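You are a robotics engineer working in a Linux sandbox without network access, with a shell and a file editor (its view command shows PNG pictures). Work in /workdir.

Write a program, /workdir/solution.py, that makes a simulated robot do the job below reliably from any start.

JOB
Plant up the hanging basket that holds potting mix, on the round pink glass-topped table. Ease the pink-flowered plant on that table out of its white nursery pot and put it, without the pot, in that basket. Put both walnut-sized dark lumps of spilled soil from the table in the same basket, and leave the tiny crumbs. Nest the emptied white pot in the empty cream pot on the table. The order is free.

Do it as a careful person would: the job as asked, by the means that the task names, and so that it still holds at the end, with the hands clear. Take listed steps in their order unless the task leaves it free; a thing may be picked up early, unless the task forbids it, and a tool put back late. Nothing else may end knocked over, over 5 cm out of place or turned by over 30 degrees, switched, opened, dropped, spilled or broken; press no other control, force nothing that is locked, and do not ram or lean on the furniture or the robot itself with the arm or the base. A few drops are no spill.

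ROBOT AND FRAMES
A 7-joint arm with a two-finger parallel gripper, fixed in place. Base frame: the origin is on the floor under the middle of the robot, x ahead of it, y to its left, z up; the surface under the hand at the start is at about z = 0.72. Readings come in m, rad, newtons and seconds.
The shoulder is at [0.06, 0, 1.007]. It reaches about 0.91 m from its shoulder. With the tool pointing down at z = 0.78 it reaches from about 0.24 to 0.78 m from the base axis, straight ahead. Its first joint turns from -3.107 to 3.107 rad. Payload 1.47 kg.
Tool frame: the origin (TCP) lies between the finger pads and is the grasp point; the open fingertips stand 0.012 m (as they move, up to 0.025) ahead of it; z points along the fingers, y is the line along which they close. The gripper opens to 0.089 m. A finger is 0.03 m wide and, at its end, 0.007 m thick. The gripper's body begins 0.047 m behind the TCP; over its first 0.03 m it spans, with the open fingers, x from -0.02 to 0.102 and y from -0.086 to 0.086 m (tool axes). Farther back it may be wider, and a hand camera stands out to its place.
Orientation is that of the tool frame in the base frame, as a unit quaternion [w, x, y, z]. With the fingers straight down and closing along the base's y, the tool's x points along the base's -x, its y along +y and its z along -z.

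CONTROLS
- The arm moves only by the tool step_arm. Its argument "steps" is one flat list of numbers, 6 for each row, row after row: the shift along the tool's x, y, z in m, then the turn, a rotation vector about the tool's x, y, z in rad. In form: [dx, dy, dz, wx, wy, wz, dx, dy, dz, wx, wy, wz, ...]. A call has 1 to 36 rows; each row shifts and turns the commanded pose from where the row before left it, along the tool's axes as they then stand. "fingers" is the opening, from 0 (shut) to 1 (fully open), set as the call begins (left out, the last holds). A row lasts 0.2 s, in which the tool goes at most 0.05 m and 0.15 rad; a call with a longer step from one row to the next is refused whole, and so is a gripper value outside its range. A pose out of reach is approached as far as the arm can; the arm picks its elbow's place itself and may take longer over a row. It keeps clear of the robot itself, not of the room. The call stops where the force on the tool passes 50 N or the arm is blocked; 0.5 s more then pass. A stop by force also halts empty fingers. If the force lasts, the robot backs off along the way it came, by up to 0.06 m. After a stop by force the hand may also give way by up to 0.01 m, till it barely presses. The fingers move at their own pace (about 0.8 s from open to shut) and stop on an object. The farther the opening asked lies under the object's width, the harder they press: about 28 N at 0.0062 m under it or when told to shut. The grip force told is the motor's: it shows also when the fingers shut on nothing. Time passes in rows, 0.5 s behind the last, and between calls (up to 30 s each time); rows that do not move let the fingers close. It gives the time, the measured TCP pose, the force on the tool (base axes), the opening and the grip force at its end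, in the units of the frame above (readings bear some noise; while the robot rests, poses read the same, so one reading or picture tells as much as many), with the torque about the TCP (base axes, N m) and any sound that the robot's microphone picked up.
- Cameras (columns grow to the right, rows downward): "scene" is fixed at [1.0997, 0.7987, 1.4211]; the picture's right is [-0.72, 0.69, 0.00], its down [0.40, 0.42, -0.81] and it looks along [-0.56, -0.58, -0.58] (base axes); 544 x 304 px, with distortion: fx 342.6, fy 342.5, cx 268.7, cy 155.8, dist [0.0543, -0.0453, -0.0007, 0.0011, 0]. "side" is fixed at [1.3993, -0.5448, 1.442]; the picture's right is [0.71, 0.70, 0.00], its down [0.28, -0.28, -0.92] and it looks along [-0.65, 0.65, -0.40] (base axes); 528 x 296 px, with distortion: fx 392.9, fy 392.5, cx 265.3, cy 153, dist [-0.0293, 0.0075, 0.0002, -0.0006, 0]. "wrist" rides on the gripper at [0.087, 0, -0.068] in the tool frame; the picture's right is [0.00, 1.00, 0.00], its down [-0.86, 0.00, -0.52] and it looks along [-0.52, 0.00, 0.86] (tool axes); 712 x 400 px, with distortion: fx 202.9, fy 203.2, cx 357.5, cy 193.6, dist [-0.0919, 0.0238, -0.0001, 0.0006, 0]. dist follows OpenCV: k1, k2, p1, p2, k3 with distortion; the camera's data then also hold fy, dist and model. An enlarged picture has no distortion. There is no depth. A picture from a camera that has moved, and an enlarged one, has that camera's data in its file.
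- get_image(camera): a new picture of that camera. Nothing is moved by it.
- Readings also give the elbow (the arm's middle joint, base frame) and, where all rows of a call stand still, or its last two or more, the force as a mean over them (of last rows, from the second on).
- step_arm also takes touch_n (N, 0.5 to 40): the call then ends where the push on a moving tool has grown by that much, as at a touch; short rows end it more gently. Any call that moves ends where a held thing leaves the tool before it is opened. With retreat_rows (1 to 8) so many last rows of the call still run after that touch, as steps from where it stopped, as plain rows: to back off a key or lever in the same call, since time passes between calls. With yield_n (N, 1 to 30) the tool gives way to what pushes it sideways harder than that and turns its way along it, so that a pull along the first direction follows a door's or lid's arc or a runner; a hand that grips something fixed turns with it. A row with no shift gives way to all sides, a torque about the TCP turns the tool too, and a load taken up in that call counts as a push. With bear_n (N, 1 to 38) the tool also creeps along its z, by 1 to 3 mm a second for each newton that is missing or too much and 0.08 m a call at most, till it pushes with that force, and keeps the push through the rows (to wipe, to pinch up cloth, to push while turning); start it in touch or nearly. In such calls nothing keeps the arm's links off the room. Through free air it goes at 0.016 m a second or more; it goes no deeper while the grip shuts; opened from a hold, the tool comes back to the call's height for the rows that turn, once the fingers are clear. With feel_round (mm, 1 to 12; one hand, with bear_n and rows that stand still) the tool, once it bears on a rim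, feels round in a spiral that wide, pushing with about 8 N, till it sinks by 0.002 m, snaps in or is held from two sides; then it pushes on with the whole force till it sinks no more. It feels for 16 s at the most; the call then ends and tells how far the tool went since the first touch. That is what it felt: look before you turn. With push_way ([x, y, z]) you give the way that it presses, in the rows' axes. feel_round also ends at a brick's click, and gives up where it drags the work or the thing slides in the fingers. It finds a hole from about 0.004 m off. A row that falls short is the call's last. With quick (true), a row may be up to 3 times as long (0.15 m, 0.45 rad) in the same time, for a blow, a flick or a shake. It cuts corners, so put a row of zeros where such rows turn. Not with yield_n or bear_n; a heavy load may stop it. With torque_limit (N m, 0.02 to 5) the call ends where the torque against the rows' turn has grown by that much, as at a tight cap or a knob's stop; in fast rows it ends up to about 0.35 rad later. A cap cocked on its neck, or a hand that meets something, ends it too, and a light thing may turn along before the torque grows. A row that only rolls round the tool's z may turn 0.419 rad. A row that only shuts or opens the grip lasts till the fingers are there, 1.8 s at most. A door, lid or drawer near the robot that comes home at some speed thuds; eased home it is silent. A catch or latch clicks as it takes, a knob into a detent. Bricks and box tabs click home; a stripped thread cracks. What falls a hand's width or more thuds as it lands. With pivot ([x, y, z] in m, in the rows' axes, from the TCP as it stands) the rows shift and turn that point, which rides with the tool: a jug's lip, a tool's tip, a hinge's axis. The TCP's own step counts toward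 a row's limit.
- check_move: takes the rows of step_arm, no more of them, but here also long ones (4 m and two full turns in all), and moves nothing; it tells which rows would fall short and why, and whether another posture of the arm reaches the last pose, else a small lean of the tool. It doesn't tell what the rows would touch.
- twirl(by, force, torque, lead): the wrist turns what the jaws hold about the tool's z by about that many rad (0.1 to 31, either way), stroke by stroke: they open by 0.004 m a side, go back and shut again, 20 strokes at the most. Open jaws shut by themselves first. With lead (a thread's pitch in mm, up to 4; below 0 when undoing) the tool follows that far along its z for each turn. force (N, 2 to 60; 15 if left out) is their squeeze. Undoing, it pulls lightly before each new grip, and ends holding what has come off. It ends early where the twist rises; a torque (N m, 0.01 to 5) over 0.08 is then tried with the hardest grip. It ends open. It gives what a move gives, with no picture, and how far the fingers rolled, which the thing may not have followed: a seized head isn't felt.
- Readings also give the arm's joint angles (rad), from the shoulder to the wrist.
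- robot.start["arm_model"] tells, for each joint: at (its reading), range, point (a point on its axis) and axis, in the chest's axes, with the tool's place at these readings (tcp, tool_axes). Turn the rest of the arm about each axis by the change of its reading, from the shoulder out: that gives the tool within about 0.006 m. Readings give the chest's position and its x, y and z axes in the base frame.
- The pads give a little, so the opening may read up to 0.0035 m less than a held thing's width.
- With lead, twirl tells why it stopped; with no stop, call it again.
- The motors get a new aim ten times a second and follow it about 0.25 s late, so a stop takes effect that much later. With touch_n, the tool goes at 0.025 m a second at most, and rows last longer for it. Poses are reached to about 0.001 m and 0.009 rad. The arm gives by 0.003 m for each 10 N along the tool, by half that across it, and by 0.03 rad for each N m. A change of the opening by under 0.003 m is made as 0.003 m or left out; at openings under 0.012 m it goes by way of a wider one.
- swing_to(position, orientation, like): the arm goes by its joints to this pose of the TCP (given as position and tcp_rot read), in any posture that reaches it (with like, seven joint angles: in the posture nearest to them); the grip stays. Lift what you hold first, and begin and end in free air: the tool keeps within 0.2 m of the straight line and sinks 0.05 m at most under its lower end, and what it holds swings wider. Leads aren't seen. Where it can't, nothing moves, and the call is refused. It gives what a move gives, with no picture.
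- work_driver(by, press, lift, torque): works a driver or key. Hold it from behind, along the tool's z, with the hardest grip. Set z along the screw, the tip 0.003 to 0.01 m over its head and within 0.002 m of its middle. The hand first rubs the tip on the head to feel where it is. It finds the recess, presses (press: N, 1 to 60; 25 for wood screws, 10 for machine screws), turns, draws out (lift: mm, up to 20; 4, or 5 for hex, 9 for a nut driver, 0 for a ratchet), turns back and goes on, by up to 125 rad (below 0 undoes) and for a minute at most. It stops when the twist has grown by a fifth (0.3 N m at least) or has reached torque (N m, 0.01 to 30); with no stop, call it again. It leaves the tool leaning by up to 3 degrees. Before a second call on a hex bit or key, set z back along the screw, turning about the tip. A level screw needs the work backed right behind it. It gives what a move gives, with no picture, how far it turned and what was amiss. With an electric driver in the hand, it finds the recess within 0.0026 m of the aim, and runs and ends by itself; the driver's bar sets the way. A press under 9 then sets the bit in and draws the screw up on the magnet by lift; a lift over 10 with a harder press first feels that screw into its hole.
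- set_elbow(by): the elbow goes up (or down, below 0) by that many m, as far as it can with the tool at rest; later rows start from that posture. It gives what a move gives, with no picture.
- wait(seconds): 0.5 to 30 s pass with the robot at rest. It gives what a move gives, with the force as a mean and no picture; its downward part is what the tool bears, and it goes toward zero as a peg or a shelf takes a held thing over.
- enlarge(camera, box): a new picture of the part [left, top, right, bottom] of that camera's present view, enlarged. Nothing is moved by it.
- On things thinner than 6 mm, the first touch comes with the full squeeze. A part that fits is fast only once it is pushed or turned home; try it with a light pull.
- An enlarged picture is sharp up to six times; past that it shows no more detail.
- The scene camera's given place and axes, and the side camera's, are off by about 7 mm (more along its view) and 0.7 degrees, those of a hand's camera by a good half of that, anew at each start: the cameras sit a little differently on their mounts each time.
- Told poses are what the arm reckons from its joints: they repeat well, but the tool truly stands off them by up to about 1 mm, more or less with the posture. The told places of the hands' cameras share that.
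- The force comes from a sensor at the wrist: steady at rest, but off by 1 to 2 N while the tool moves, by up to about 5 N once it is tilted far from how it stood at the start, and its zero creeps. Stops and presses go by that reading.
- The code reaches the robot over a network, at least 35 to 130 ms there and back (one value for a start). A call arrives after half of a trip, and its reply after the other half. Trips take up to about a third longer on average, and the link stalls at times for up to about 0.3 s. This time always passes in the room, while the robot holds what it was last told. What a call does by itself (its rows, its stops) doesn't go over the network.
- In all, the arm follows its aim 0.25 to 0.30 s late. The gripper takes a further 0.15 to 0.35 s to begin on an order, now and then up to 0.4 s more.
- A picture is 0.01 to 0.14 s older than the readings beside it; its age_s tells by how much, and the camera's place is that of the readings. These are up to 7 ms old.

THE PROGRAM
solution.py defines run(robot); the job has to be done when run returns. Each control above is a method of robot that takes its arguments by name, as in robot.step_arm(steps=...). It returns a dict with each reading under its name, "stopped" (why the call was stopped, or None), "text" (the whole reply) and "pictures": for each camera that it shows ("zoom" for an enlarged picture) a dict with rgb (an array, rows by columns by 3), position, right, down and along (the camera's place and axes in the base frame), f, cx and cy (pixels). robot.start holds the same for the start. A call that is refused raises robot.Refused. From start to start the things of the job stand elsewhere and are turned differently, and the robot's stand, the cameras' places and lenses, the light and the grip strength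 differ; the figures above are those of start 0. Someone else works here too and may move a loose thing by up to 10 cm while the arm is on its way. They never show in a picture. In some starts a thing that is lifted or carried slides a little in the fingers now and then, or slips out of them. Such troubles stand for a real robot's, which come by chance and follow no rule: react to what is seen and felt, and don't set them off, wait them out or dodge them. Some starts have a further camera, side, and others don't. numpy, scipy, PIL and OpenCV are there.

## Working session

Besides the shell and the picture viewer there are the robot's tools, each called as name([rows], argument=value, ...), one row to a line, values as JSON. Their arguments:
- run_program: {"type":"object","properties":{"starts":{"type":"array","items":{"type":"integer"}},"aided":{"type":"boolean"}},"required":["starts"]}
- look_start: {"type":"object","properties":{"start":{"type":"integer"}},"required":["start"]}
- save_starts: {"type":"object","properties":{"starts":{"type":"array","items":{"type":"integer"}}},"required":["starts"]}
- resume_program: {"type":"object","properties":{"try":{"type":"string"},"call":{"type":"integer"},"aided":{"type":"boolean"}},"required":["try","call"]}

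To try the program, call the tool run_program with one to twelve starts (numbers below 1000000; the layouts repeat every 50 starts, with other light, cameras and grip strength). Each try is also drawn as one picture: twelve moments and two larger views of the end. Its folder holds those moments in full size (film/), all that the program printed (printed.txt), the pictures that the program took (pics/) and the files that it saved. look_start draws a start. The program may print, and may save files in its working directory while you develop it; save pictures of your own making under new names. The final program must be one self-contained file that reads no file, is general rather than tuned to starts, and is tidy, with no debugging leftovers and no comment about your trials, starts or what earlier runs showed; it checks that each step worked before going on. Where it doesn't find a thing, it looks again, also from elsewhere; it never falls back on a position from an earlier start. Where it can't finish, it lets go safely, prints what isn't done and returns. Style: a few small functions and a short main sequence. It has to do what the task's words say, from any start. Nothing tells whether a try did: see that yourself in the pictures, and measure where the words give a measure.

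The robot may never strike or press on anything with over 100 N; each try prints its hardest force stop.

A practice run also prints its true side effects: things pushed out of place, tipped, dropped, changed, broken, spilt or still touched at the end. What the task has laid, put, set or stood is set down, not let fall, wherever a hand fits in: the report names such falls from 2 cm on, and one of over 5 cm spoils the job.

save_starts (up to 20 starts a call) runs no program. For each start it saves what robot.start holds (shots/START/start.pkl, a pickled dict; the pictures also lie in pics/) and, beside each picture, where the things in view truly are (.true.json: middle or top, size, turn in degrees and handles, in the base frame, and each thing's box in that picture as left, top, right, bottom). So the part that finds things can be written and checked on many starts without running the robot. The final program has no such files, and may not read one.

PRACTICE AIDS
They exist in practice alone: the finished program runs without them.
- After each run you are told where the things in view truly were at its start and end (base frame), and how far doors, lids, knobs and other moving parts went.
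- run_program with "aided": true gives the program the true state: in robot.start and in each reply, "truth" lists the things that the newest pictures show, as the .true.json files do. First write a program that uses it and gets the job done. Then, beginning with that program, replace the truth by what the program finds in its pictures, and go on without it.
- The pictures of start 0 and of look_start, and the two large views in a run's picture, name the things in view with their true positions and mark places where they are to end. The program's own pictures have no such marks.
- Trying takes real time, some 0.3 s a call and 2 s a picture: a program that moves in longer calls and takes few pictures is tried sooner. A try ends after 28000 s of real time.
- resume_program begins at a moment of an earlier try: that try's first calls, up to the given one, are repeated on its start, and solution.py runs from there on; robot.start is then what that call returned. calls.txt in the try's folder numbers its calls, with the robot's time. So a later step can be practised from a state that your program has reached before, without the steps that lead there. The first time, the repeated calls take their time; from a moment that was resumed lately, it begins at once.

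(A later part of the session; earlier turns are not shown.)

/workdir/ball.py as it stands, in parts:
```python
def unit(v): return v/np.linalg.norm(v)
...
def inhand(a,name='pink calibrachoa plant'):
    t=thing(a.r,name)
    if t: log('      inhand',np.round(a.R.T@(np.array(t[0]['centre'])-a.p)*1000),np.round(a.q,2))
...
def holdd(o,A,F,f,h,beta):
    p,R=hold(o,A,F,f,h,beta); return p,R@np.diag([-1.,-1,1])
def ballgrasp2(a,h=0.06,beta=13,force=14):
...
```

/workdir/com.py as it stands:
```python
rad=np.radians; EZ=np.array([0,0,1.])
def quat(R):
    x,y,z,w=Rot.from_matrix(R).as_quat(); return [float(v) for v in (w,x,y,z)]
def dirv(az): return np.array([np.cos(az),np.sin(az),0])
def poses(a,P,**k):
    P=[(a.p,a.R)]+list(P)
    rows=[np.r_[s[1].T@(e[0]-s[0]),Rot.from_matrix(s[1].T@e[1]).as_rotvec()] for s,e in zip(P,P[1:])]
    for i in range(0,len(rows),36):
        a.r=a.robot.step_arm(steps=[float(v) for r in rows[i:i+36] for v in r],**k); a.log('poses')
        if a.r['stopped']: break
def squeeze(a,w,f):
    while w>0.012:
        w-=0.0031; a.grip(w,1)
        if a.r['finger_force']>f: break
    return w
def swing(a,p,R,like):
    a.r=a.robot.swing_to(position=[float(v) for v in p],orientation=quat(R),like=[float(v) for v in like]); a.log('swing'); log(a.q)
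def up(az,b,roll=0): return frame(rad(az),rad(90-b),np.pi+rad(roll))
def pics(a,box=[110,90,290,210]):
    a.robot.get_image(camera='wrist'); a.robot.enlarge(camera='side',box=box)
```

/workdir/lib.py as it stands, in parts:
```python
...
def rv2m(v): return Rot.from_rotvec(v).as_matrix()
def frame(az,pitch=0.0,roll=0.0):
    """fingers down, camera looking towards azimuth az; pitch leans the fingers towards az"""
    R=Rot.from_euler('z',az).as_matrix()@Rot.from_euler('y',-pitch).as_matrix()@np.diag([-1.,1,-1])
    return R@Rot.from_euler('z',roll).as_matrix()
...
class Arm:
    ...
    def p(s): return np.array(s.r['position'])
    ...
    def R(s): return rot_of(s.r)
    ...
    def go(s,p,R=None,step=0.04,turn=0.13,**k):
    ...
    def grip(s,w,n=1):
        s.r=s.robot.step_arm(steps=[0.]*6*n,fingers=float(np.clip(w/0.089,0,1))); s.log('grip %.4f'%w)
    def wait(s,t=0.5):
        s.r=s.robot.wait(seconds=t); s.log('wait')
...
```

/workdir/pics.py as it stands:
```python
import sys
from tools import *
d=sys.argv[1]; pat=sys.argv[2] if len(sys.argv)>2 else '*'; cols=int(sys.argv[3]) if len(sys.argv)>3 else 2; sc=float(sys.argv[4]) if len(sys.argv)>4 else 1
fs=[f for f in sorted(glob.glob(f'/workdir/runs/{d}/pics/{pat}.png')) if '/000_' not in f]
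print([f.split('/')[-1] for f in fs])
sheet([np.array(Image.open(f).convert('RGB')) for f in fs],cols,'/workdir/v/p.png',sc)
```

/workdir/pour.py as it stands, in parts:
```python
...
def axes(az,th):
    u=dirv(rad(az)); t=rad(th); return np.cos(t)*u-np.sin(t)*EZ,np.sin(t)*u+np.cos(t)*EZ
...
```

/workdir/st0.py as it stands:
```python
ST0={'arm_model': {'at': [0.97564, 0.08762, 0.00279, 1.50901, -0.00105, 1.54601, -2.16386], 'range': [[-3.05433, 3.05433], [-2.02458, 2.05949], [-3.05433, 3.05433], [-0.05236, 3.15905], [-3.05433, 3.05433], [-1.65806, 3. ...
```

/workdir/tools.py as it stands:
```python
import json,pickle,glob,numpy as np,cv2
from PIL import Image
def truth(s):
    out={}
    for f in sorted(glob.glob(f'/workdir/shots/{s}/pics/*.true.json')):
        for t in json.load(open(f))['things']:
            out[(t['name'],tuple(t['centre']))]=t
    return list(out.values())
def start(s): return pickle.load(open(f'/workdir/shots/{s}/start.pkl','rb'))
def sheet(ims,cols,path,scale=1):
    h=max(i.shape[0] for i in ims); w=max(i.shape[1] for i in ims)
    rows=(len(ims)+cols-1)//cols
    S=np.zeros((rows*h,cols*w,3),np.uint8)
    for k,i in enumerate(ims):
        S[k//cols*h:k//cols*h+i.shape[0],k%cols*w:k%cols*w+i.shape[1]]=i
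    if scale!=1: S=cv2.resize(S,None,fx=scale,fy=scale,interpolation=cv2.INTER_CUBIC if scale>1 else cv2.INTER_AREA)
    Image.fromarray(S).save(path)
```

run_program(starts=[0,3], aided=true)

```text
start 0: the program ran to its end; ended at 14 s after 8 calls; force stops 0; side effects: none; picture: runs/051_start0/film.png
truly, at the start (base frame, m): pink calibrachoa plant middle [0.413, 0.158, 0.776], turned -45.0 degrees; planted hanging basket middle [0.679, 0.379, 0.798], turned -35.0 degrees; soil clod middle [0.441, -0.01, 0.736], turned 29.0 degrees; soil clod middle [0.57, 0.038, 0.732], turned -29.0 degrees; pink calibrachoa nursery pot middle [0.413, 0.158, 0.781], turned -165.0 degrees; spare nursery pot middle [0.707, 0.057, 0.781], turned -45.0 degrees; plant label middle [0.417, 0.374, 0.89], turned 51.0 degrees; plant food jar lid middle [0.395, 0.393, 0.88], turned -39.0 degrees; pink calibrachoa shoots middle [0.412, 0.221, 0.901], turned to 0.2 degrees (shut 0.0, open -50.0); plant food jar middle [0.395, 0.393, 0.803], turned -39.0 degrees; pink calibrachoa shoots middle [0.343, 0.167, 0.874], turned to 0.2 degrees (shut 0.0, open -50.0); pink calibrachoa shoots middle [0.473, 0.154, 0.904], turned to 0.1 degrees (shut 0.0, open -50.0); pink calibrachoa shoots middle [0.419, 0.096, 0.896], turned to 0.1 degrees (shut 0.0, open -50.0); basket hanger hook middle [0.481, 0.474, 0.723], turned 15.0 degrees
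truly, at the end (base frame, m): pink calibrachoa plant middle [0.413, 0.158, 0.776], turned -45.0 degrees; planted hanging basket middle [0.679, 0.379, 0.798], turned -35.0 degrees; soil clod middle [0.441, -0.01, 0.736], turned 29.0 degrees; soil clod middle [0.57, 0.038, 0.732], turned -29.0 degrees; pink calibrachoa nursery pot middle [0.413, 0.158, 0.781], turned -165.0 degrees; spare nursery pot middle [0.707, 0.057, 0.781], turned -45.0 degrees; plant label middle [0.417, 0.374, 0.89], turned 51.0 degrees; pink calibrachoa shoots middle [0.473, 0.154, 0.904], turned to 0.1 degrees (shut 0.0, open -50.0); pink calibrachoa shoots middle [0.412, 0.221, 0.901], turned to 0.2 degrees (shut 0.0, open -50.0); plant food jar lid middle [0.395, 0.393, 0.88], turned -39.0 degrees; plant food jar middle [0.395, 0.393, 0.803], turned -39.0 degrees; pink calibrachoa shoots middle [0.419, 0.096, 0.896], turned to 0.1 degrees (shut 0.0, open -50.0); basket hanger hook middle [0.481, 0.474, 0.723], turned 15.0 degrees; pink calibrachoa shoots middle [0.343, 0.167, 0.874], turned to 0.2 degrees (shut 0.0, open -50.0); soil crumb middle [0.382, 0.219, 0.725], turned -45.0 degrees; soil crumb middle [0.339, 0.305, 0.724], turned -45.0 degrees
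truly, parts that move: pink calibrachoa shoots turns from 0 (shut) to -50 (open) degrees: 0.2 at the start, 0.2 to 0.2 on the way, 0.2 at the end; pink calibrachoa shoots turns from 0 (shut) to -50 (open) degrees: 0.2 at the start, 0.2 to 0.2 on the way, 0.2 at the end; pink calibrachoa shoots turns from 0 (shut) to -50 (open) degrees: 0.1 at the start, 0.1 to 0.1 on the way, 0.1 at the end; pink calibrachoa shoots turns from 0 (shut) to -50 (open) degrees: 0.1 at the start, 0.1 to 0.1 on the way, 0.1 at the end

start 3: the program ran to its end; ended at 7 s after 7 calls; force stops 0; side effects: none; picture: runs/051_start3/film.png
truly, at the start (base frame, m): pink calibrachoa plant middle [0.342, 0.228, 0.776], turned -45.0 degrees; planted hanging basket middle [0.608, 0.45, 0.798], turned -35.0 degrees; soil clod middle [0.515, 0.15, 0.736], turned 126.0 degrees; soil clod middle [0.469, 0.071, 0.732], turned 162.0 degrees; pink calibrachoa nursery pot middle [0.342, 0.229, 0.781], turned -165.0 degrees; spare nursery pot middle [0.636, 0.128, 0.781], turned -45.0 degrees; pink calibrachoa shoots middle [0.348, 0.167, 0.896], turned to 0.1 degrees (shut 0.0, open -50.0); pink calibrachoa shoots middle [0.403, 0.225, 0.904], turned to 0.1 degrees (shut 0.0, open -50.0); pink calibrachoa shoots middle [0.272, 0.237, 0.874], turned to 0.2 degrees (shut 0.0, open -50.0); pink calibrachoa shoots middle [0.341, 0.292, 0.901], turned to 0.2 degrees (shut 0.0, open -50.0)
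truly, at the end (base frame, m): pink calibrachoa plant middle [0.342, 0.228, 0.776], turned -45.0 degrees; planted hanging basket middle [0.608, 0.45, 0.798], turned -35.0 degrees; soil clod middle [0.515, 0.15, 0.736], turned 126.0 degrees; soil clod middle [0.469, 0.071, 0.732], turned 162.0 degrees; pink calibrachoa nursery pot middle [0.342, 0.229, 0.781], turned -165.0 degrees; spare nursery pot middle [0.636, 0.128, 0.781], turned -45.0 degrees; pink calibrachoa shoots middle [0.403, 0.225, 0.904], turned to 0.1 degrees (shut 0.0, open -50.0); plant label middle [0.346, 0.444, 0.89], turned 51.0 degrees; pink calibrachoa shoots middle [0.341, 0.292, 0.901], turned to 0.2 degrees (shut 0.0, open -50.0); plant food jar lid middle [0.324, 0.464, 0.88], turned -39.0 degrees; basket hanger cord middle [0.427, 0.462, 0.723]; plant food jar middle [0.324, 0.464, 0.803], turned -39.0 degrees; pink calibrachoa shoots middle [0.348, 0.167, 0.896], turned to 0.1 degrees (shut 0.0, open -50.0); pink calibrachoa shoots middle [0.272, 0.237, 0.874], turned to 0.2 degrees (shut 0.0, open -50.0); soil crumb middle [0.311, 0.29, 0.725], turned -45.0 degrees; soil crumb middle [0.268, 0.375, 0.724], turned -45.0 degrees
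truly, parts that move: pink calibrachoa shoots turns from 0 (shut) to -50 (open) degrees: 0.1 at the start, 0.1 to 0.1 on the way, 0.1 at the end; pink calibrachoa shoots turns from 0 (shut) to -50 (open) degrees: 0.1 at the start, 0.1 to 0.1 on the way, 0.1 at the end; pink calibrachoa shoots turns from 0 (shut) to -50 (open) degrees: 0.2 at the start, 0.2 to 0.2 on the way, 0.2 at the end; pink calibrachoa shoots turns from 0 (shut) to -50 (open) degrees: 0.2 at the start, 0.2 to 0.2 on the way, 0.2 at the end
```

```bash
cd /workdir; ls runs | tail -3; ls runs/051_start0/pics; cat runs/051_start0/pics/*zoom.json | head -50; python - <<'E'
from tools import *
fs=[f for d in sorted(glob.glob('runs/05[12]_*')) for f in sorted(glob.glob(d+'/pics/*zoom.png'))]
sheet([np.array(Image.open(f).convert('RGB')) for f in fs],2,'v/p.png',1)
E
```

```text
050_start0
051_start0
051_start3
000_scene.json
000_scene.png
000_side.json
000_side.png
000_wrist.json
000_wrist.png
005_wrist.json
005_wrist.png
006_zoom.json
006_zoom.png
009_wrist.json
009_wrist.png
010_zoom.json
010_zoom.png
{"position": [0.6313, 0.2268, 1.0669], "right": [-0.9021, 0.4314, -0.0047], "down": [0.3654, 0.7697, 0.5234], "along": [0.2294, 0.4704, -0.8521], "f": 309.7, "cx": 359.2, "cy": 289.8, "age_s": 0.045}{"position": [0.5925, 0.2506, 1.0703], "right": [-0.9006, 0.4346, 0.0077], "down": [0.3764, 0.771, 0.5139], "along": [0.2174, 0.4656, -0.8578], "f": 309.7, "cx": 359.2, "cy": 289.8, "age_s": 0.05}
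```

View /workdir/v/p.png

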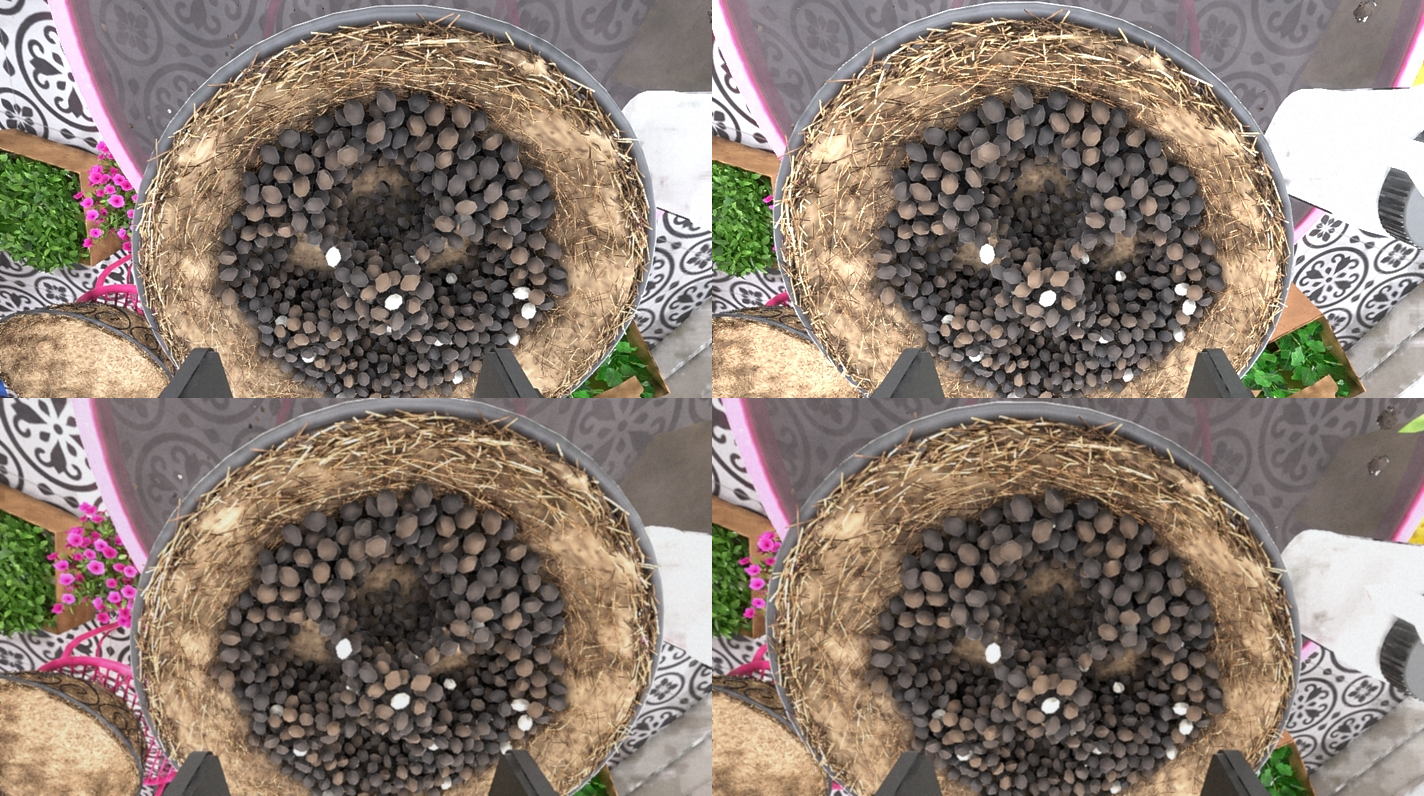

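```bash
cd /workdir; cat > e39.py <<'E'
def run(robot):
    a=Arm(robot); B=np.array([0.679,0.379,0.8]); az=np.arctan2(B[1],B[0])+rad(35)
    u=dirv(az); v=dirv(az+np.pi/2); R=frame(az,rad(0))
    a.go([0.5,0.25,1.12],R)
    for d in (-0.025,0.025):
        a.go(np.r_[B[:2],1.0]-0.04*u+d*v,R); robot.enlarge(camera='wrist',box=[196,20,516,260])
E
cat lib.py st0.py trial2.py com.py pour.py ball.py e39.py > solution.py
cat > hmap.py <<'E'
import sys
from tools import *
def load(f):
    c=json.load(open(f[:-4]+'.json')); c['rgb']=np.array(Image.open(f).convert('RGB')); return c
def samp(c,P):
    d=P-np.array(c['position']); z=d@np.array(c['along'])
    x=(c['cx']+c['f']*(d@np.array(c['right']))/z).astype(np.float32); y=(c['cy']+c['f']*(d@np.array(c['down']))/z).astype(np.float32)
    return cv2.remap(cv2.cvtColor(c['rgb'],cv2.COLOR_RGB2GRAY).astype(np.float32),x,y,cv2.INTER_LINEAR)
cs=[load(f) for f in sorted(glob.glob(f'runs/{sys.argv[1]}/pics/*zoom.png'))][-2:]
B=np.array([0.679,0.379]); g=np.arange(-0.18,0.1801,0.001); X,Y=np.meshgrid(g,-g)
zs=np.arange(0.73,0.88,0.002); S=[]
bl=lambda a:cv2.GaussianBlur(a,(0,0),5)
for z in zs:
    P=np.dstack([X+B[0],Y+B[1],X*0+z]); a,b=[samp(c,P) for c in cs]
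    a-=bl(a); b-=bl(b); S.append(bl(a*b)/np.sqrt(bl(a*a)*bl(b*b)+1))
H=zs[np.argmax(S,0)]
print('    ',' '.join('%4d'%(x*1000) for x in g[40:-39:20]))
for i in range(40,321,20):
    print('%4d'%(-g[i]*1000),' '.join('%4d'%(np.median(H[i-8:i+8,j-8:j+8])*1000) for j in range(40,321,20)))
E
```

```text
(no output)
```

resume_program(try="runs/046_start0", call=125, aided=true)

```text
start 0: the program ran to its end; ended at 240 s after 5 calls; force stops 0; side effects: none; picture: runs/052_start0/film.png
truly, at the start (base frame, m): pink calibrachoa plant middle [0.413, 0.158, 0.776], turned -45.0 degrees; planted hanging basket middle [0.679, 0.379, 0.798], turned -35.0 degrees; soil clod middle [0.441, -0.01, 0.736], turned 29.0 degrees; soil clod middle [0.57, 0.038, 0.732], turned -29.0 degrees; pink calibrachoa nursery pot middle [0.413, 0.158, 0.781], turned -165.0 degrees; spare nursery pot middle [0.707, 0.057, 0.781], turned -45.0 degrees; plant label middle [0.417, 0.374, 0.89], turned 51.0 degrees; plant food jar lid middle [0.395, 0.393, 0.88], turned -39.0 degrees; pink calibrachoa shoots middle [0.412, 0.221, 0.901], turned to 0.2 degrees (shut 0.0, open -50.0); plant food jar middle [0.395, 0.393, 0.803], turned -39.0 degrees; pink calibrachoa shoots middle [0.343, 0.167, 0.874], turned to 0.2 degrees (shut 0.0, open -50.0); pink calibrachoa shoots middle [0.473, 0.154, 0.904], turned to 0.1 degrees (shut 0.0, open -50.0); pink calibrachoa shoots middle [0.419, 0.096, 0.896], turned to 0.1 degrees (shut 0.0, open -50.0); basket hanger hook middle [0.481, 0.474, 0.723], turned 15.0 degrees
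truly, at the end (base frame, m): pink calibrachoa plant middle [0.44, 0.052, 0.77], turned -40.0 degrees; planted hanging basket middle [0.679, 0.379, 0.798], turned -35.0 degrees; soil clod middle [0.597, 0.397, 0.803], turned 40.0 degrees; soil clod middle [0.715, 0.29, 0.826], turned -21.0 degrees; pink calibrachoa nursery pot middle [0.707, 0.046, 0.816], turned 168.0 degrees; spare nursery pot middle [0.707, 0.046, 0.781], turned -42.0 degrees; plant label middle [0.417, 0.374, 0.89], turned 51.0 degrees; plant food jar lid middle [0.395, 0.393, 0.88], turned -39.0 degrees; pink calibrachoa shoots middle [0.536, 0.101, 0.852], turned to -1.6 degrees (shut 0.0, open -50.0); pink calibrachoa shoots middle [0.497, 0.182, 0.78], turned to -6.6 degrees (shut 0.0, open -50.0); pink calibrachoa shoots middle [0.555, 0.134, 0.792], turned to -9.4 degrees (shut 0.0, open -50.0); plant food jar middle [0.395, 0.393, 0.803], turned -39.0 degrees; pink calibrachoa shoots middle [0.444, 0.15, 0.842], turned to -1.4 degrees (shut 0.0, open -50.0); basket hanger hook middle [0.481, 0.474, 0.723], turned 15.0 degrees; soil crumb middle [0.382, 0.219, 0.725], turned -45.0 degrees; soil crumb middle [0.339, 0.305, 0.724], turned -45.0 degrees
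truly, parts that move: pink calibrachoa shoots turns from 0 (shut) to -50 (open) degrees: 0.2 at the start, 0.2 to 0.2 on the way, 0.2 at the end; pink calibrachoa shoots turns from 0 (shut) to -50 (open) degrees: 0.2 at the start, 0.2 to 0.2 on the way, 0.2 at the end; pink calibrachoa shoots turns from 0 (shut) to -50 (open) degrees: 0.1 at the start, 0.1 to 0.1 on the way, 0.1 at the end; pink calibrachoa shoots turns from 0 (shut) to -50 (open) degrees: 0.1 at the start, 0.1 to 0.1 on the way, 0.1 at the end; pink calibrachoa shoots turns from 0 (shut) to -50 (open) degrees: -1.6 at the start, -1.6 to -1.6 on the way, -1.6 at the end; pink calibrachoa shoots turns from 0 (shut) to -50 (open) degrees: -9.4 at the start, -9.4 to -9.4 on the way, -9.4 at the end; pink calibrachoa shoots turns from 0 (shut) to -50 (open) degrees: -1.4 at the start, -1.4 to -1.4 on the way, -1.4 at the end; pink calibrachoa shoots turns from 0 (shut) to -50 (open) degrees: -6.6 at the start, -6.6 to -6.6 on the way, -6.6 at the end
```

```bash
cd /workdir; python hmap.py 051_start0; python hmap.py 052_start0;  python pics.py 052_start0 '*zoom' 2 0.8
```

```text
     -139 -119  -99  -79  -59  -39  -19    0   20   40   60   80  100  120  140
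 139  866  860  814  877  870  818  822  850  840  836  828  822  814  806  799
 119  872  865  820  814  822  824  826  829  824  824  818  836  830  822  812
  99  874  828  824  818  828  832  828  826  818  802  820  822  844  836  830
  79  854  832  822  822  828  834  824  818  730  798  786  816  824  852  844
  59  830  832  822  798  808  824  832  828  764  878  816  818  822  822  860
  39  834  822  798  762  760  830  838  842  852  796  756  822  828  824  874
  19  830  826  788  752  758  746  782  738  842  840  836  828  828  828  869
   0  828  826  810  746  788  816  856  854  848  836  828  828  824  820  816
 -20  824  830  824  743  868  864  858  854  848  834  791  758  804  810  814
 -40  830  830  824  826  834  740  740  854  838  830  730  758  784  810  810
 -60  830  830  826  830  836  740  748  748  836  836  788  772  786  810  824
 -80  828  826  824  820  788  738  732  738  834  824  796  791  806  822  830
-100  874  830  826  822  802  778  754  802  832  830  820  812  810  818  853
-120  876  866  830  824  822  822  832  824  830  828  824  814  816  850  868
-140  874  876  844  842  834  830  826  822  824  824  824  822  848  868  866
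     -139 -119  -99  -79  -59  -39  -19    0   20   40   60   80  100  120  140
 139  856  864  832  816  800  806  878  872  866  860  852  844  838  830  822
 119  866  842  810  816  810  816  816  880  880  874  862  860  852  844  838
  99  842  818  820  816  818  824  796  774  820  812  876  874  866  860  852
  79  850  822  814  812  816  806  804  782  782  768  758  880  880  874  868
  59  820  813  810  800  799  808  804  796  782  778  776  773  870  804  880
  39  824  810  812  808  804  800  808  794  792  788  792  788  818  816  816
  19  814  808  810  818  808  800  806  800  800  796  798  806  814  820  814
   0  812  804  810  818  788  792  792  798  796  784  796  804  812  818  812
 -20  816  804  810  794  796  790  796  798  790  776  790  790  804  804  808
 -40  818  820  816  808  800  794  794  794  790  784  786  780  784  806  812
 -60  822  822  818  814  804  796  794  794  796  800  790  784  786  820  816
 -80  826  820  816  808  790  792  776  782  828  834  814  796  820  820  824
-100  870  824  816  812  798  796  784  786  806  832  826  804  818  818  842
-120  872  858  826  820  818  818  812  812  814  816  818  804  818  856  870
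-140  778  812  842  832  828  826  814  810  810  812  814  828  852  872  854
['165_zoom.png', '167_zoom.png']
```

View /workdir/v/p.png

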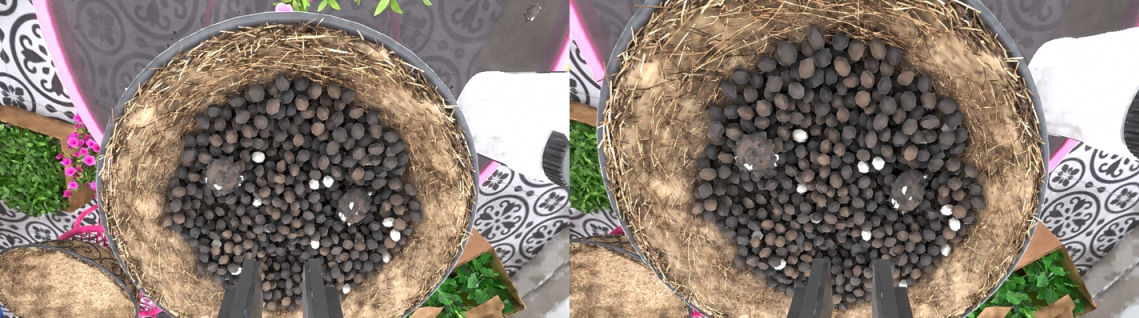

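```bash
cd /workdir
cat >> ball.py <<'E'
def right_and_carry(a,A,B,h,beta,az,off,th):
    R0=a.R; p0=a.p
    w=unit(np.cross(A,EZ))*np.arccos(A[2])
    poses(a,[(p0+[0,0,0.1*s],rv2m(w*s)@R0) for s in np.linspace(0,0.95,16)[1:]]); inhand(a)
    u=dirv(rad(az))
    def pose(th,o):
        F,A=axes(az,th); return holdd(np.array(o),A,F,-0.004,h,beta)
    a.go(*pose(th,np.r_[a.p[:2],0.915]),step=0.02)
    T=B+off*u
    a.go(*pose(th,np.r_[T[:2],0.915]),step=0.025); inhand(a)
    a.go(*pose(th,np.r_[T[:2],0.83]),step=0.01); inhand(a)
def leave(a,az):
    u=dirv(rad(az)); p=a.p; b0=np.degrees(np.arcsin(-a.R[2,2]))
    a.grip(0.089); a.wait()
    for r,z,b in ((0.025,0.008,b0+3),(0.06,0.02,28),(0.085,0.036,35),(0.105,0.06,40),(0.14,0.09,42),(0.17,0.2,50)):
        a.go(p-r*u+[0,0,z],frame(rad(az),rad(90-b)),step=0.007,turn=0.05)
E
cat > e40.py <<'E'
def run(robot):
    a=Arm(robot); B=np.array([0.679,0.379,0.72]); beta=13; h=0.072
    a.go([0.5,0.0,1.05],frame(rad(80)))
    o,A,F=ballgrasp2(a,h,beta)
    right_and_carry(a,A,B,h,beta,70,0.05,4)
    F0=a.F[2]
    for i in range(12):
        a.go(a.p-[0,0,0.005],step=0.003); inhand(a)
        if a.F[2]-F0>6: break
    leave(a,70); pics(a,[200,60,400,200]); a.wait(3)
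E
cat lib.py st0.py trial2.py com.py pour.py ball.py e40.py > solution.py
```

```text
(no output)
```

resume_program(try="runs/046_start0", call=125, aided=true)

```text
start 0: the program ran to its end; ended at 294 s after 40 calls; force stops 0; side effects: something was spilt; picture: runs/053_start0/film.png
truly, at the start (base frame, m): pink calibrachoa plant middle [0.413, 0.158, 0.776], turned -45.0 degrees; planted hanging basket middle [0.679, 0.379, 0.798], turned -35.0 degrees; soil clod middle [0.441, -0.01, 0.736], turned 29.0 degrees; soil clod middle [0.57, 0.038, 0.732], turned -29.0 degrees; pink calibrachoa nursery pot middle [0.413, 0.158, 0.781], turned -165.0 degrees; spare nursery pot middle [0.707, 0.057, 0.781], turned -45.0 degrees; plant label middle [0.417, 0.374, 0.89], turned 51.0 degrees; plant food jar lid middle [0.395, 0.393, 0.88], turned -39.0 degrees; pink calibrachoa shoots middle [0.412, 0.221, 0.901], turned to 0.2 degrees (shut 0.0, open -50.0); plant food jar middle [0.395, 0.393, 0.803], turned -39.0 degrees; pink calibrachoa shoots middle [0.343, 0.167, 0.874], turned to 0.2 degrees (shut 0.0, open -50.0); pink calibrachoa shoots middle [0.473, 0.154, 0.904], turned to 0.1 degrees (shut 0.0, open -50.0); pink calibrachoa shoots middle [0.419, 0.096, 0.896], turned to 0.1 degrees (shut 0.0, open -50.0); basket hanger hook middle [0.481, 0.474, 0.723], turned 15.0 degrees
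truly, at the end (base frame, m): pink calibrachoa plant middle [0.714, 0.443, 0.841], turned -53.0 degrees; planted hanging basket middle [0.679, 0.378, 0.798], turned -35.0 degrees; soil clod middle [0.597, 0.396, 0.803], turned 40.0 degrees; soil clod middle [0.715, 0.29, 0.825], turned -19.0 degrees; pink calibrachoa nursery pot middle [0.707, 0.046, 0.816], turned 168.0 degrees; spare nursery pot middle [0.707, 0.046, 0.781], turned -42.0 degrees; pink calibrachoa shoots middle [0.751, 0.433, 0.97], turned to -0.6 degrees (shut 0.0, open -50.0); pink calibrachoa shoots middle [0.68, 0.504, 0.939], turned to -0.4 degrees (shut 0.0, open -50.0); pink calibrachoa shoots middle [0.806, 0.477, 0.943], turned to -4.9 degrees (shut 0.0, open -50.0); plant label middle [0.417, 0.374, 0.89], turned 51.0 degrees; plant food jar lid middle [0.395, 0.393, 0.88], turned -39.0 degrees; pink calibrachoa shoots middle [0.76, 0.545, 0.926], turned to -3.2 degrees (shut 0.0, open -50.0); plant food jar middle [0.395, 0.393, 0.803], turned -39.0 degrees; soil crumb middle [0.382, 0.219, 0.725], turned -45.0 degrees
truly, parts that move: pink calibrachoa shoots turns from 0 (shut) to -50 (open) degrees: 0.2 at the start, 0.2 to 0.2 on the way, 0.2 at the end; pink calibrachoa shoots turns from 0 (shut) to -50 (open) degrees: 0.2 at the start, 0.2 to 0.2 on the way, 0.2 at the end; pink calibrachoa shoots turns from 0 (shut) to -50 (open) degrees: 0.1 at the start, 0.1 to 0.1 on the way, 0.1 at the end; pink calibrachoa shoots turns from 0 (shut) to -50 (open) degrees: 0.1 at the start, 0.1 to 0.1 on the way, 0.1 at the end; pink calibrachoa shoots turns from 0 (shut) to -50 (open) degrees: -1.6 at the start, -1.6 to -1.6 on the way, -1.6 at the end; pink calibrachoa shoots turns from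 0 (shut) to -50 (open) degrees: -9.4 at the start, -9.8 to -9.4 on the way, -9.8 at the end; pink calibrachoa shoots turns from 0 (shut) to -50 (open) degrees: -1.4 at the start, -1.4 to -1.4 on the way, -1.4 at the end; pink calibrachoa shoots turns from 0 (shut) to -50 (open) degrees: -6.6 at the start, -6.6 to -6.6 on the way, -6.6 at the end
```

```bash
cd /workdir; tail -n +8 runs/053_start0/log.txt | cut -c1-200 | sed 's/pot \[[^]]*\] t[0-9]*//'; cat runs/053_start0/printed.txt; tail -1 runs/053_start0/calls.txt; python pics.py 053_start0 '*zoom' 2 0.8
```

```text
go -> [0.425 0.029 0.764] F [0.6, 0.7, 0.7] T [-0.12, 0.03, 0.05] w 0.0887 0.0  | pl [0.44, 0.052, 0.77] y-40 t69  sh -9.4 -6.6 -1.4 -1.6
go -> [0.437 0.044 0.771] F [0.2, 0.1, 0.7] T [-0.07, 0.01, 0.06] w 0.0887 0.0  | pl [0.44, 0.052, 0.77] y-40 t69  sh -9.8 -6.7 -10.6 -1.6
go -> [0.453 0.064 0.781] F [0.2, 0.4, -0.4] T [-0.11, 0.0, 0.08] w 0.0887 0.1  | pl [0.444, 0.059, 0.77] y-42 t69  sh -11.6 -6.0 -22.3 -8.5
grip 0.0829 -> [0.453 0.064 0.781] F [0.3, 0.2, 0.6] T [-0.02, -0.06, 0.03] w 0.0844 18.4  | pl [0.443, 0.061, 0.77] y-42 t70  sh -12.2 -7.4 -19.8 -7.9
wait -> [0.453 0.064 0.781] F [0.4, 0.4, 0.6] T [-0.01, -0.06, 0.04] w 0.0844 17.9  | pl [0.443, 0.061, 0.77] y-42 t70  sh -12.2 -7.4 -19.8 -7.9
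      inhand [ 9.  1. 12.] [ 0.73  0.52 -0.81  2.13  0.77  1.24  1.51]
wait -> [0.453 0.064 0.781] F [0.5, 0.5, 0.7] T [-0.02, -0.04, 0.04] w 0.0844 18.1  | pl [0.443, 0.061, 0.77] y-42 t70  sh -12.3 -7.4 -19.8 -7.9
poses -> [0.453 0.064 0.875] F [1.5, 2.6, -3.9] T [-0.08, 0.06, 0.12] w 0.0844 18.2  | pl [0.452, 0.071, 0.863] y-42 t7  sh 1.1 0.8 -17.4 -4.7
      inhand [10.  1. 11.] [ 0.27  0.38 -0.73  2.35  1.3   1.67  0.46]
go -> [0.452 0.064 0.987] F [1.1, 2.3, -4.1] T [-0.04, 0.04, 0.01] w 0.0844 17.7  | pl [0.453, 0.072, 0.975] y-55 t6  sh 1.0 0.8 -16.8 -4.0
go -> [0.699 0.427 0.985] F [1.6, 2.2, -3.9] T [-0.06, 0.06, 0.06] w 0.0835 27.0  | pl [0.7, 0.433, 0.973] y-57 t11  sh 0.8 0.8 -12.3 -0.5
      inhand [ 9.  1. 10.] [ 0.71  0.69 -0.38  1.48  1.9   0.9   1.11]
go -> [0.696 0.426 0.903] F [1.4, 2.3, -4.3] T [-0.03, 0.04, 0.05] w 0.0835 27.4  | pl [0.697, 0.432, 0.891] y-57 t11  sh 0.8 0.8 -12.3 -0.5
      inhand [9. 1. 9.] [ 0.69  0.81 -0.35  1.49  2.02  0.93  0.95]
go -> [0.697 0.427 0.898] F [1.3, 2.2, -4.4] T [0.0, 0.03, 0.03] w 0.0835 27.3  | pl [0.697, 0.433, 0.886] y-57 t11  sh 0.8 0.8 -12.3 -0.5
      inhand [9. 2. 9.] [ 0.69  0.82 -0.35  1.49  2.03  0.94  0.94]
go -> [0.696 0.426 0.892] F [1.3, 2.2, -4.1] T [-0.06, 0.06, 0.04] w 0.0835 27.4  | pl [0.697, 0.432, 0.881] y-57 t11  sh 0.8 0.8 -12.2 -0.5
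      inhand [9. 1. 9.] [ 0.68  0.83 -0.35  1.48  2.02  0.94  0.94]
go -> [0.697 0.427 0.888] F [1.4, 2.5, -4.0] T [-0.07, 0.05, 0.04] w 0.0835 26.9  | pl [0.698, 0.432, 0.876] y-57 t11  sh 0.8 0.8 -12.2 -0.5
      inhand [9. 0. 9.] [ 0.68  0.84 -0.34  1.48  2.03  0.95  0.93]
go -> [0.696 0.426 0.883] F [1.5, 2.6, -3.7] T [-0.11, 0.05, 0.04] w 0.0835 27.3  | pl [0.697, 0.432, 0.871] y-57 t11  sh 0.8 0.8 -12.2 -0.4
      inhand [9. 1. 9.] [ 0.67  0.85 -0.34  1.48  2.04  0.95  0.92]
go -> [0.696 0.426 0.878] F [1.6, 2.2, -2.7] T [-0.21, 0.1, 0.06] w 0.0835 27.1  | pl [0.697, 0.432, 0.866] y-57 t11  sh 0.8 0.8 -12.2 -0.4
      inhand [10.  1.  9.] [ 0.67  0.86 -0.34  1.48  2.04  0.95  0.92]
go -> [0.696 0.426 0.873] F [1.9, 2.2, -2.1] T [-0.22, 0.08, 0.1] w 0.0835 27.3  | pl [0.697, 0.432, 0.861] y-57 t11  sh 0.8 0.8 -12.2 -0.4
      inhand [10.  1.  9.] [ 0.67  0.87 -0.34  1.47  2.04  0.95  0.91]
go -> [0.696 0.426 0.868] F [2.0, 2.0, -1.0] T [-0.21, 0.09, 0.09] w 0.0835 27.4  | pl [0.697, 0.432, 0.857] y-57 t11  sh 0.8 0.8 -12.1 -0.4
      inhand [9. 1. 9.] [ 0.66  0.87 -0.33  1.47  2.05  0.95  0.9 ]
go -> [0.697 0.426 0.864] F [2.4, 2.3, 0.0] T [-0.27, 0.09, 0.11] w 0.0835 27.5  | pl [0.697, 0.432, 0.852] y-57 t11  sh 0.8 0.8 -12.1 -0.4
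      inhand [9. 2. 9.] [ 0.66  0.88 -0.33  1.46  2.05  0.95  0.89]
go -> [0.696 0.425 0.86 ] F [2.5, 2.1, 2.2] T [-0.36, 0.14, 0.1] w 0.0835 27.4  | pl [0.697, 0.431, 0.848] y-57 t11  sh 0.8 0.8 -12.1 -0.4
      inhand [10.  1.  9.] [ 0.66  0.89 -0.33  1.46  2.05  0.95  0.89]
grip 0.0890 -> [0.696 0.425 0.86 ] F [2.4, 2.0, 1.4] T [-0.24, 0.11, 0.07] w 0.0887 0.1  | pl [0.71, 0.446, 0.842] y-54 t30  sh -0.7 -3.3 -4.0 -0.7
wait -> [0.696 0.425 0.86 ] F [2.5, 1.8, 1.2] T [-0.2, 0.1, 0.08] w 0.0887 0.5  | pl [0.71, 0.446, 0.842] y-54 t30  sh -0.8 -3.3 -4.0 -0.7
go -> [0.687 0.403 0.865] F [1.6, 2.5, -0.1] T [-0.07, 0.06, 0.05] w 0.0887 0.1  | pl [0.713, 0.444, 0.841] y-54 t30  sh -3.4 -3.3 -1.5 -0.7
go -> [0.676 0.369 0.88 ] F [1.1, 2.9, -0.3] T [-0.09, 0.06, -0.03] w 0.0887 0.1  | pl [0.713, 0.444, 0.841] y-54 t30  sh -3.9 -3.3 -0.5 -0.7
go -> [0.668 0.347 0.895] F [1.6, 4.9, -0.6] T [-0.07, 0.08, -0.03] w 0.0887 0.0  | pl [0.714, 0.444, 0.841] y-54 t30  sh -4.1 -3.2 -0.4 -0.7
go -> [0.66  0.325 0.921] F [0.4, 2.4, -0.9] T [-0.14, 0.02, -0.08] w 0.0887 0.0  | pl [0.714, 0.443, 0.841] y-54 t30  sh -4.6 -3.2 -0.4 -0.6
go -> [0.648 0.294 0.95 ] F [1.0, 1.8, -0.5] T [-0.12, 0.09, 0.02] w 0.0887 0.1  | pl [0.714, 0.443, 0.841] y-54 t30  sh -4.7 -3.2 -0.4 -0.6
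go -> [0.638 0.266 1.06 ] F [0.9, 1.3, -0.5] T [-0.11, 0.09, 0.02] w 0.0887 0.1  | pl [0.714, 0.443, 0.841] y-54 t30  sh -4.8 -3.2 -0.4 -0.6
wait -> [0.638 0.266 1.06 ] F [1.0, 1.3, -0.7] T [-0.09, 0.1, 0.02] w 0.0887 0.1  | pl [0.714, 0.443, 0.841] y-53 t30  sh -4.9 -3.2 -0.4 -0.6
165 294.4 s wait
['178_zoom.png', '204_zoom.png']
```

View /workdir/v/p.png

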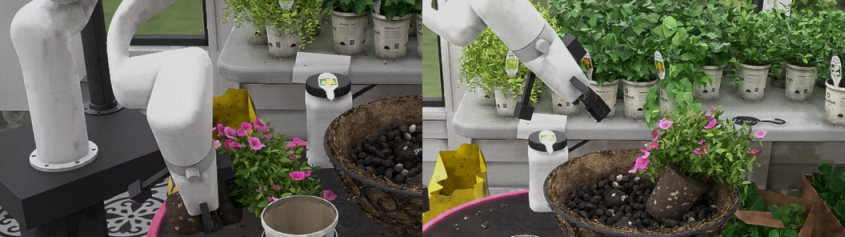

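```bash
cd /workdir; python -c "
from PIL import Image
im=Image.open('runs/053_start0/film.png'); print(im.size)"; ls runs/053_start0/pics
```

```text
(1280, 1000)
164_scene.json
164_scene.png
167_wrist.json
167_wrist.png
169_wrist.json
169_wrist.png
177_wrist.json
177_wrist.png
178_zoom.json
178_zoom.png
203_wrist.json
203_wrist.png
204_zoom.json
204_zoom.png
```

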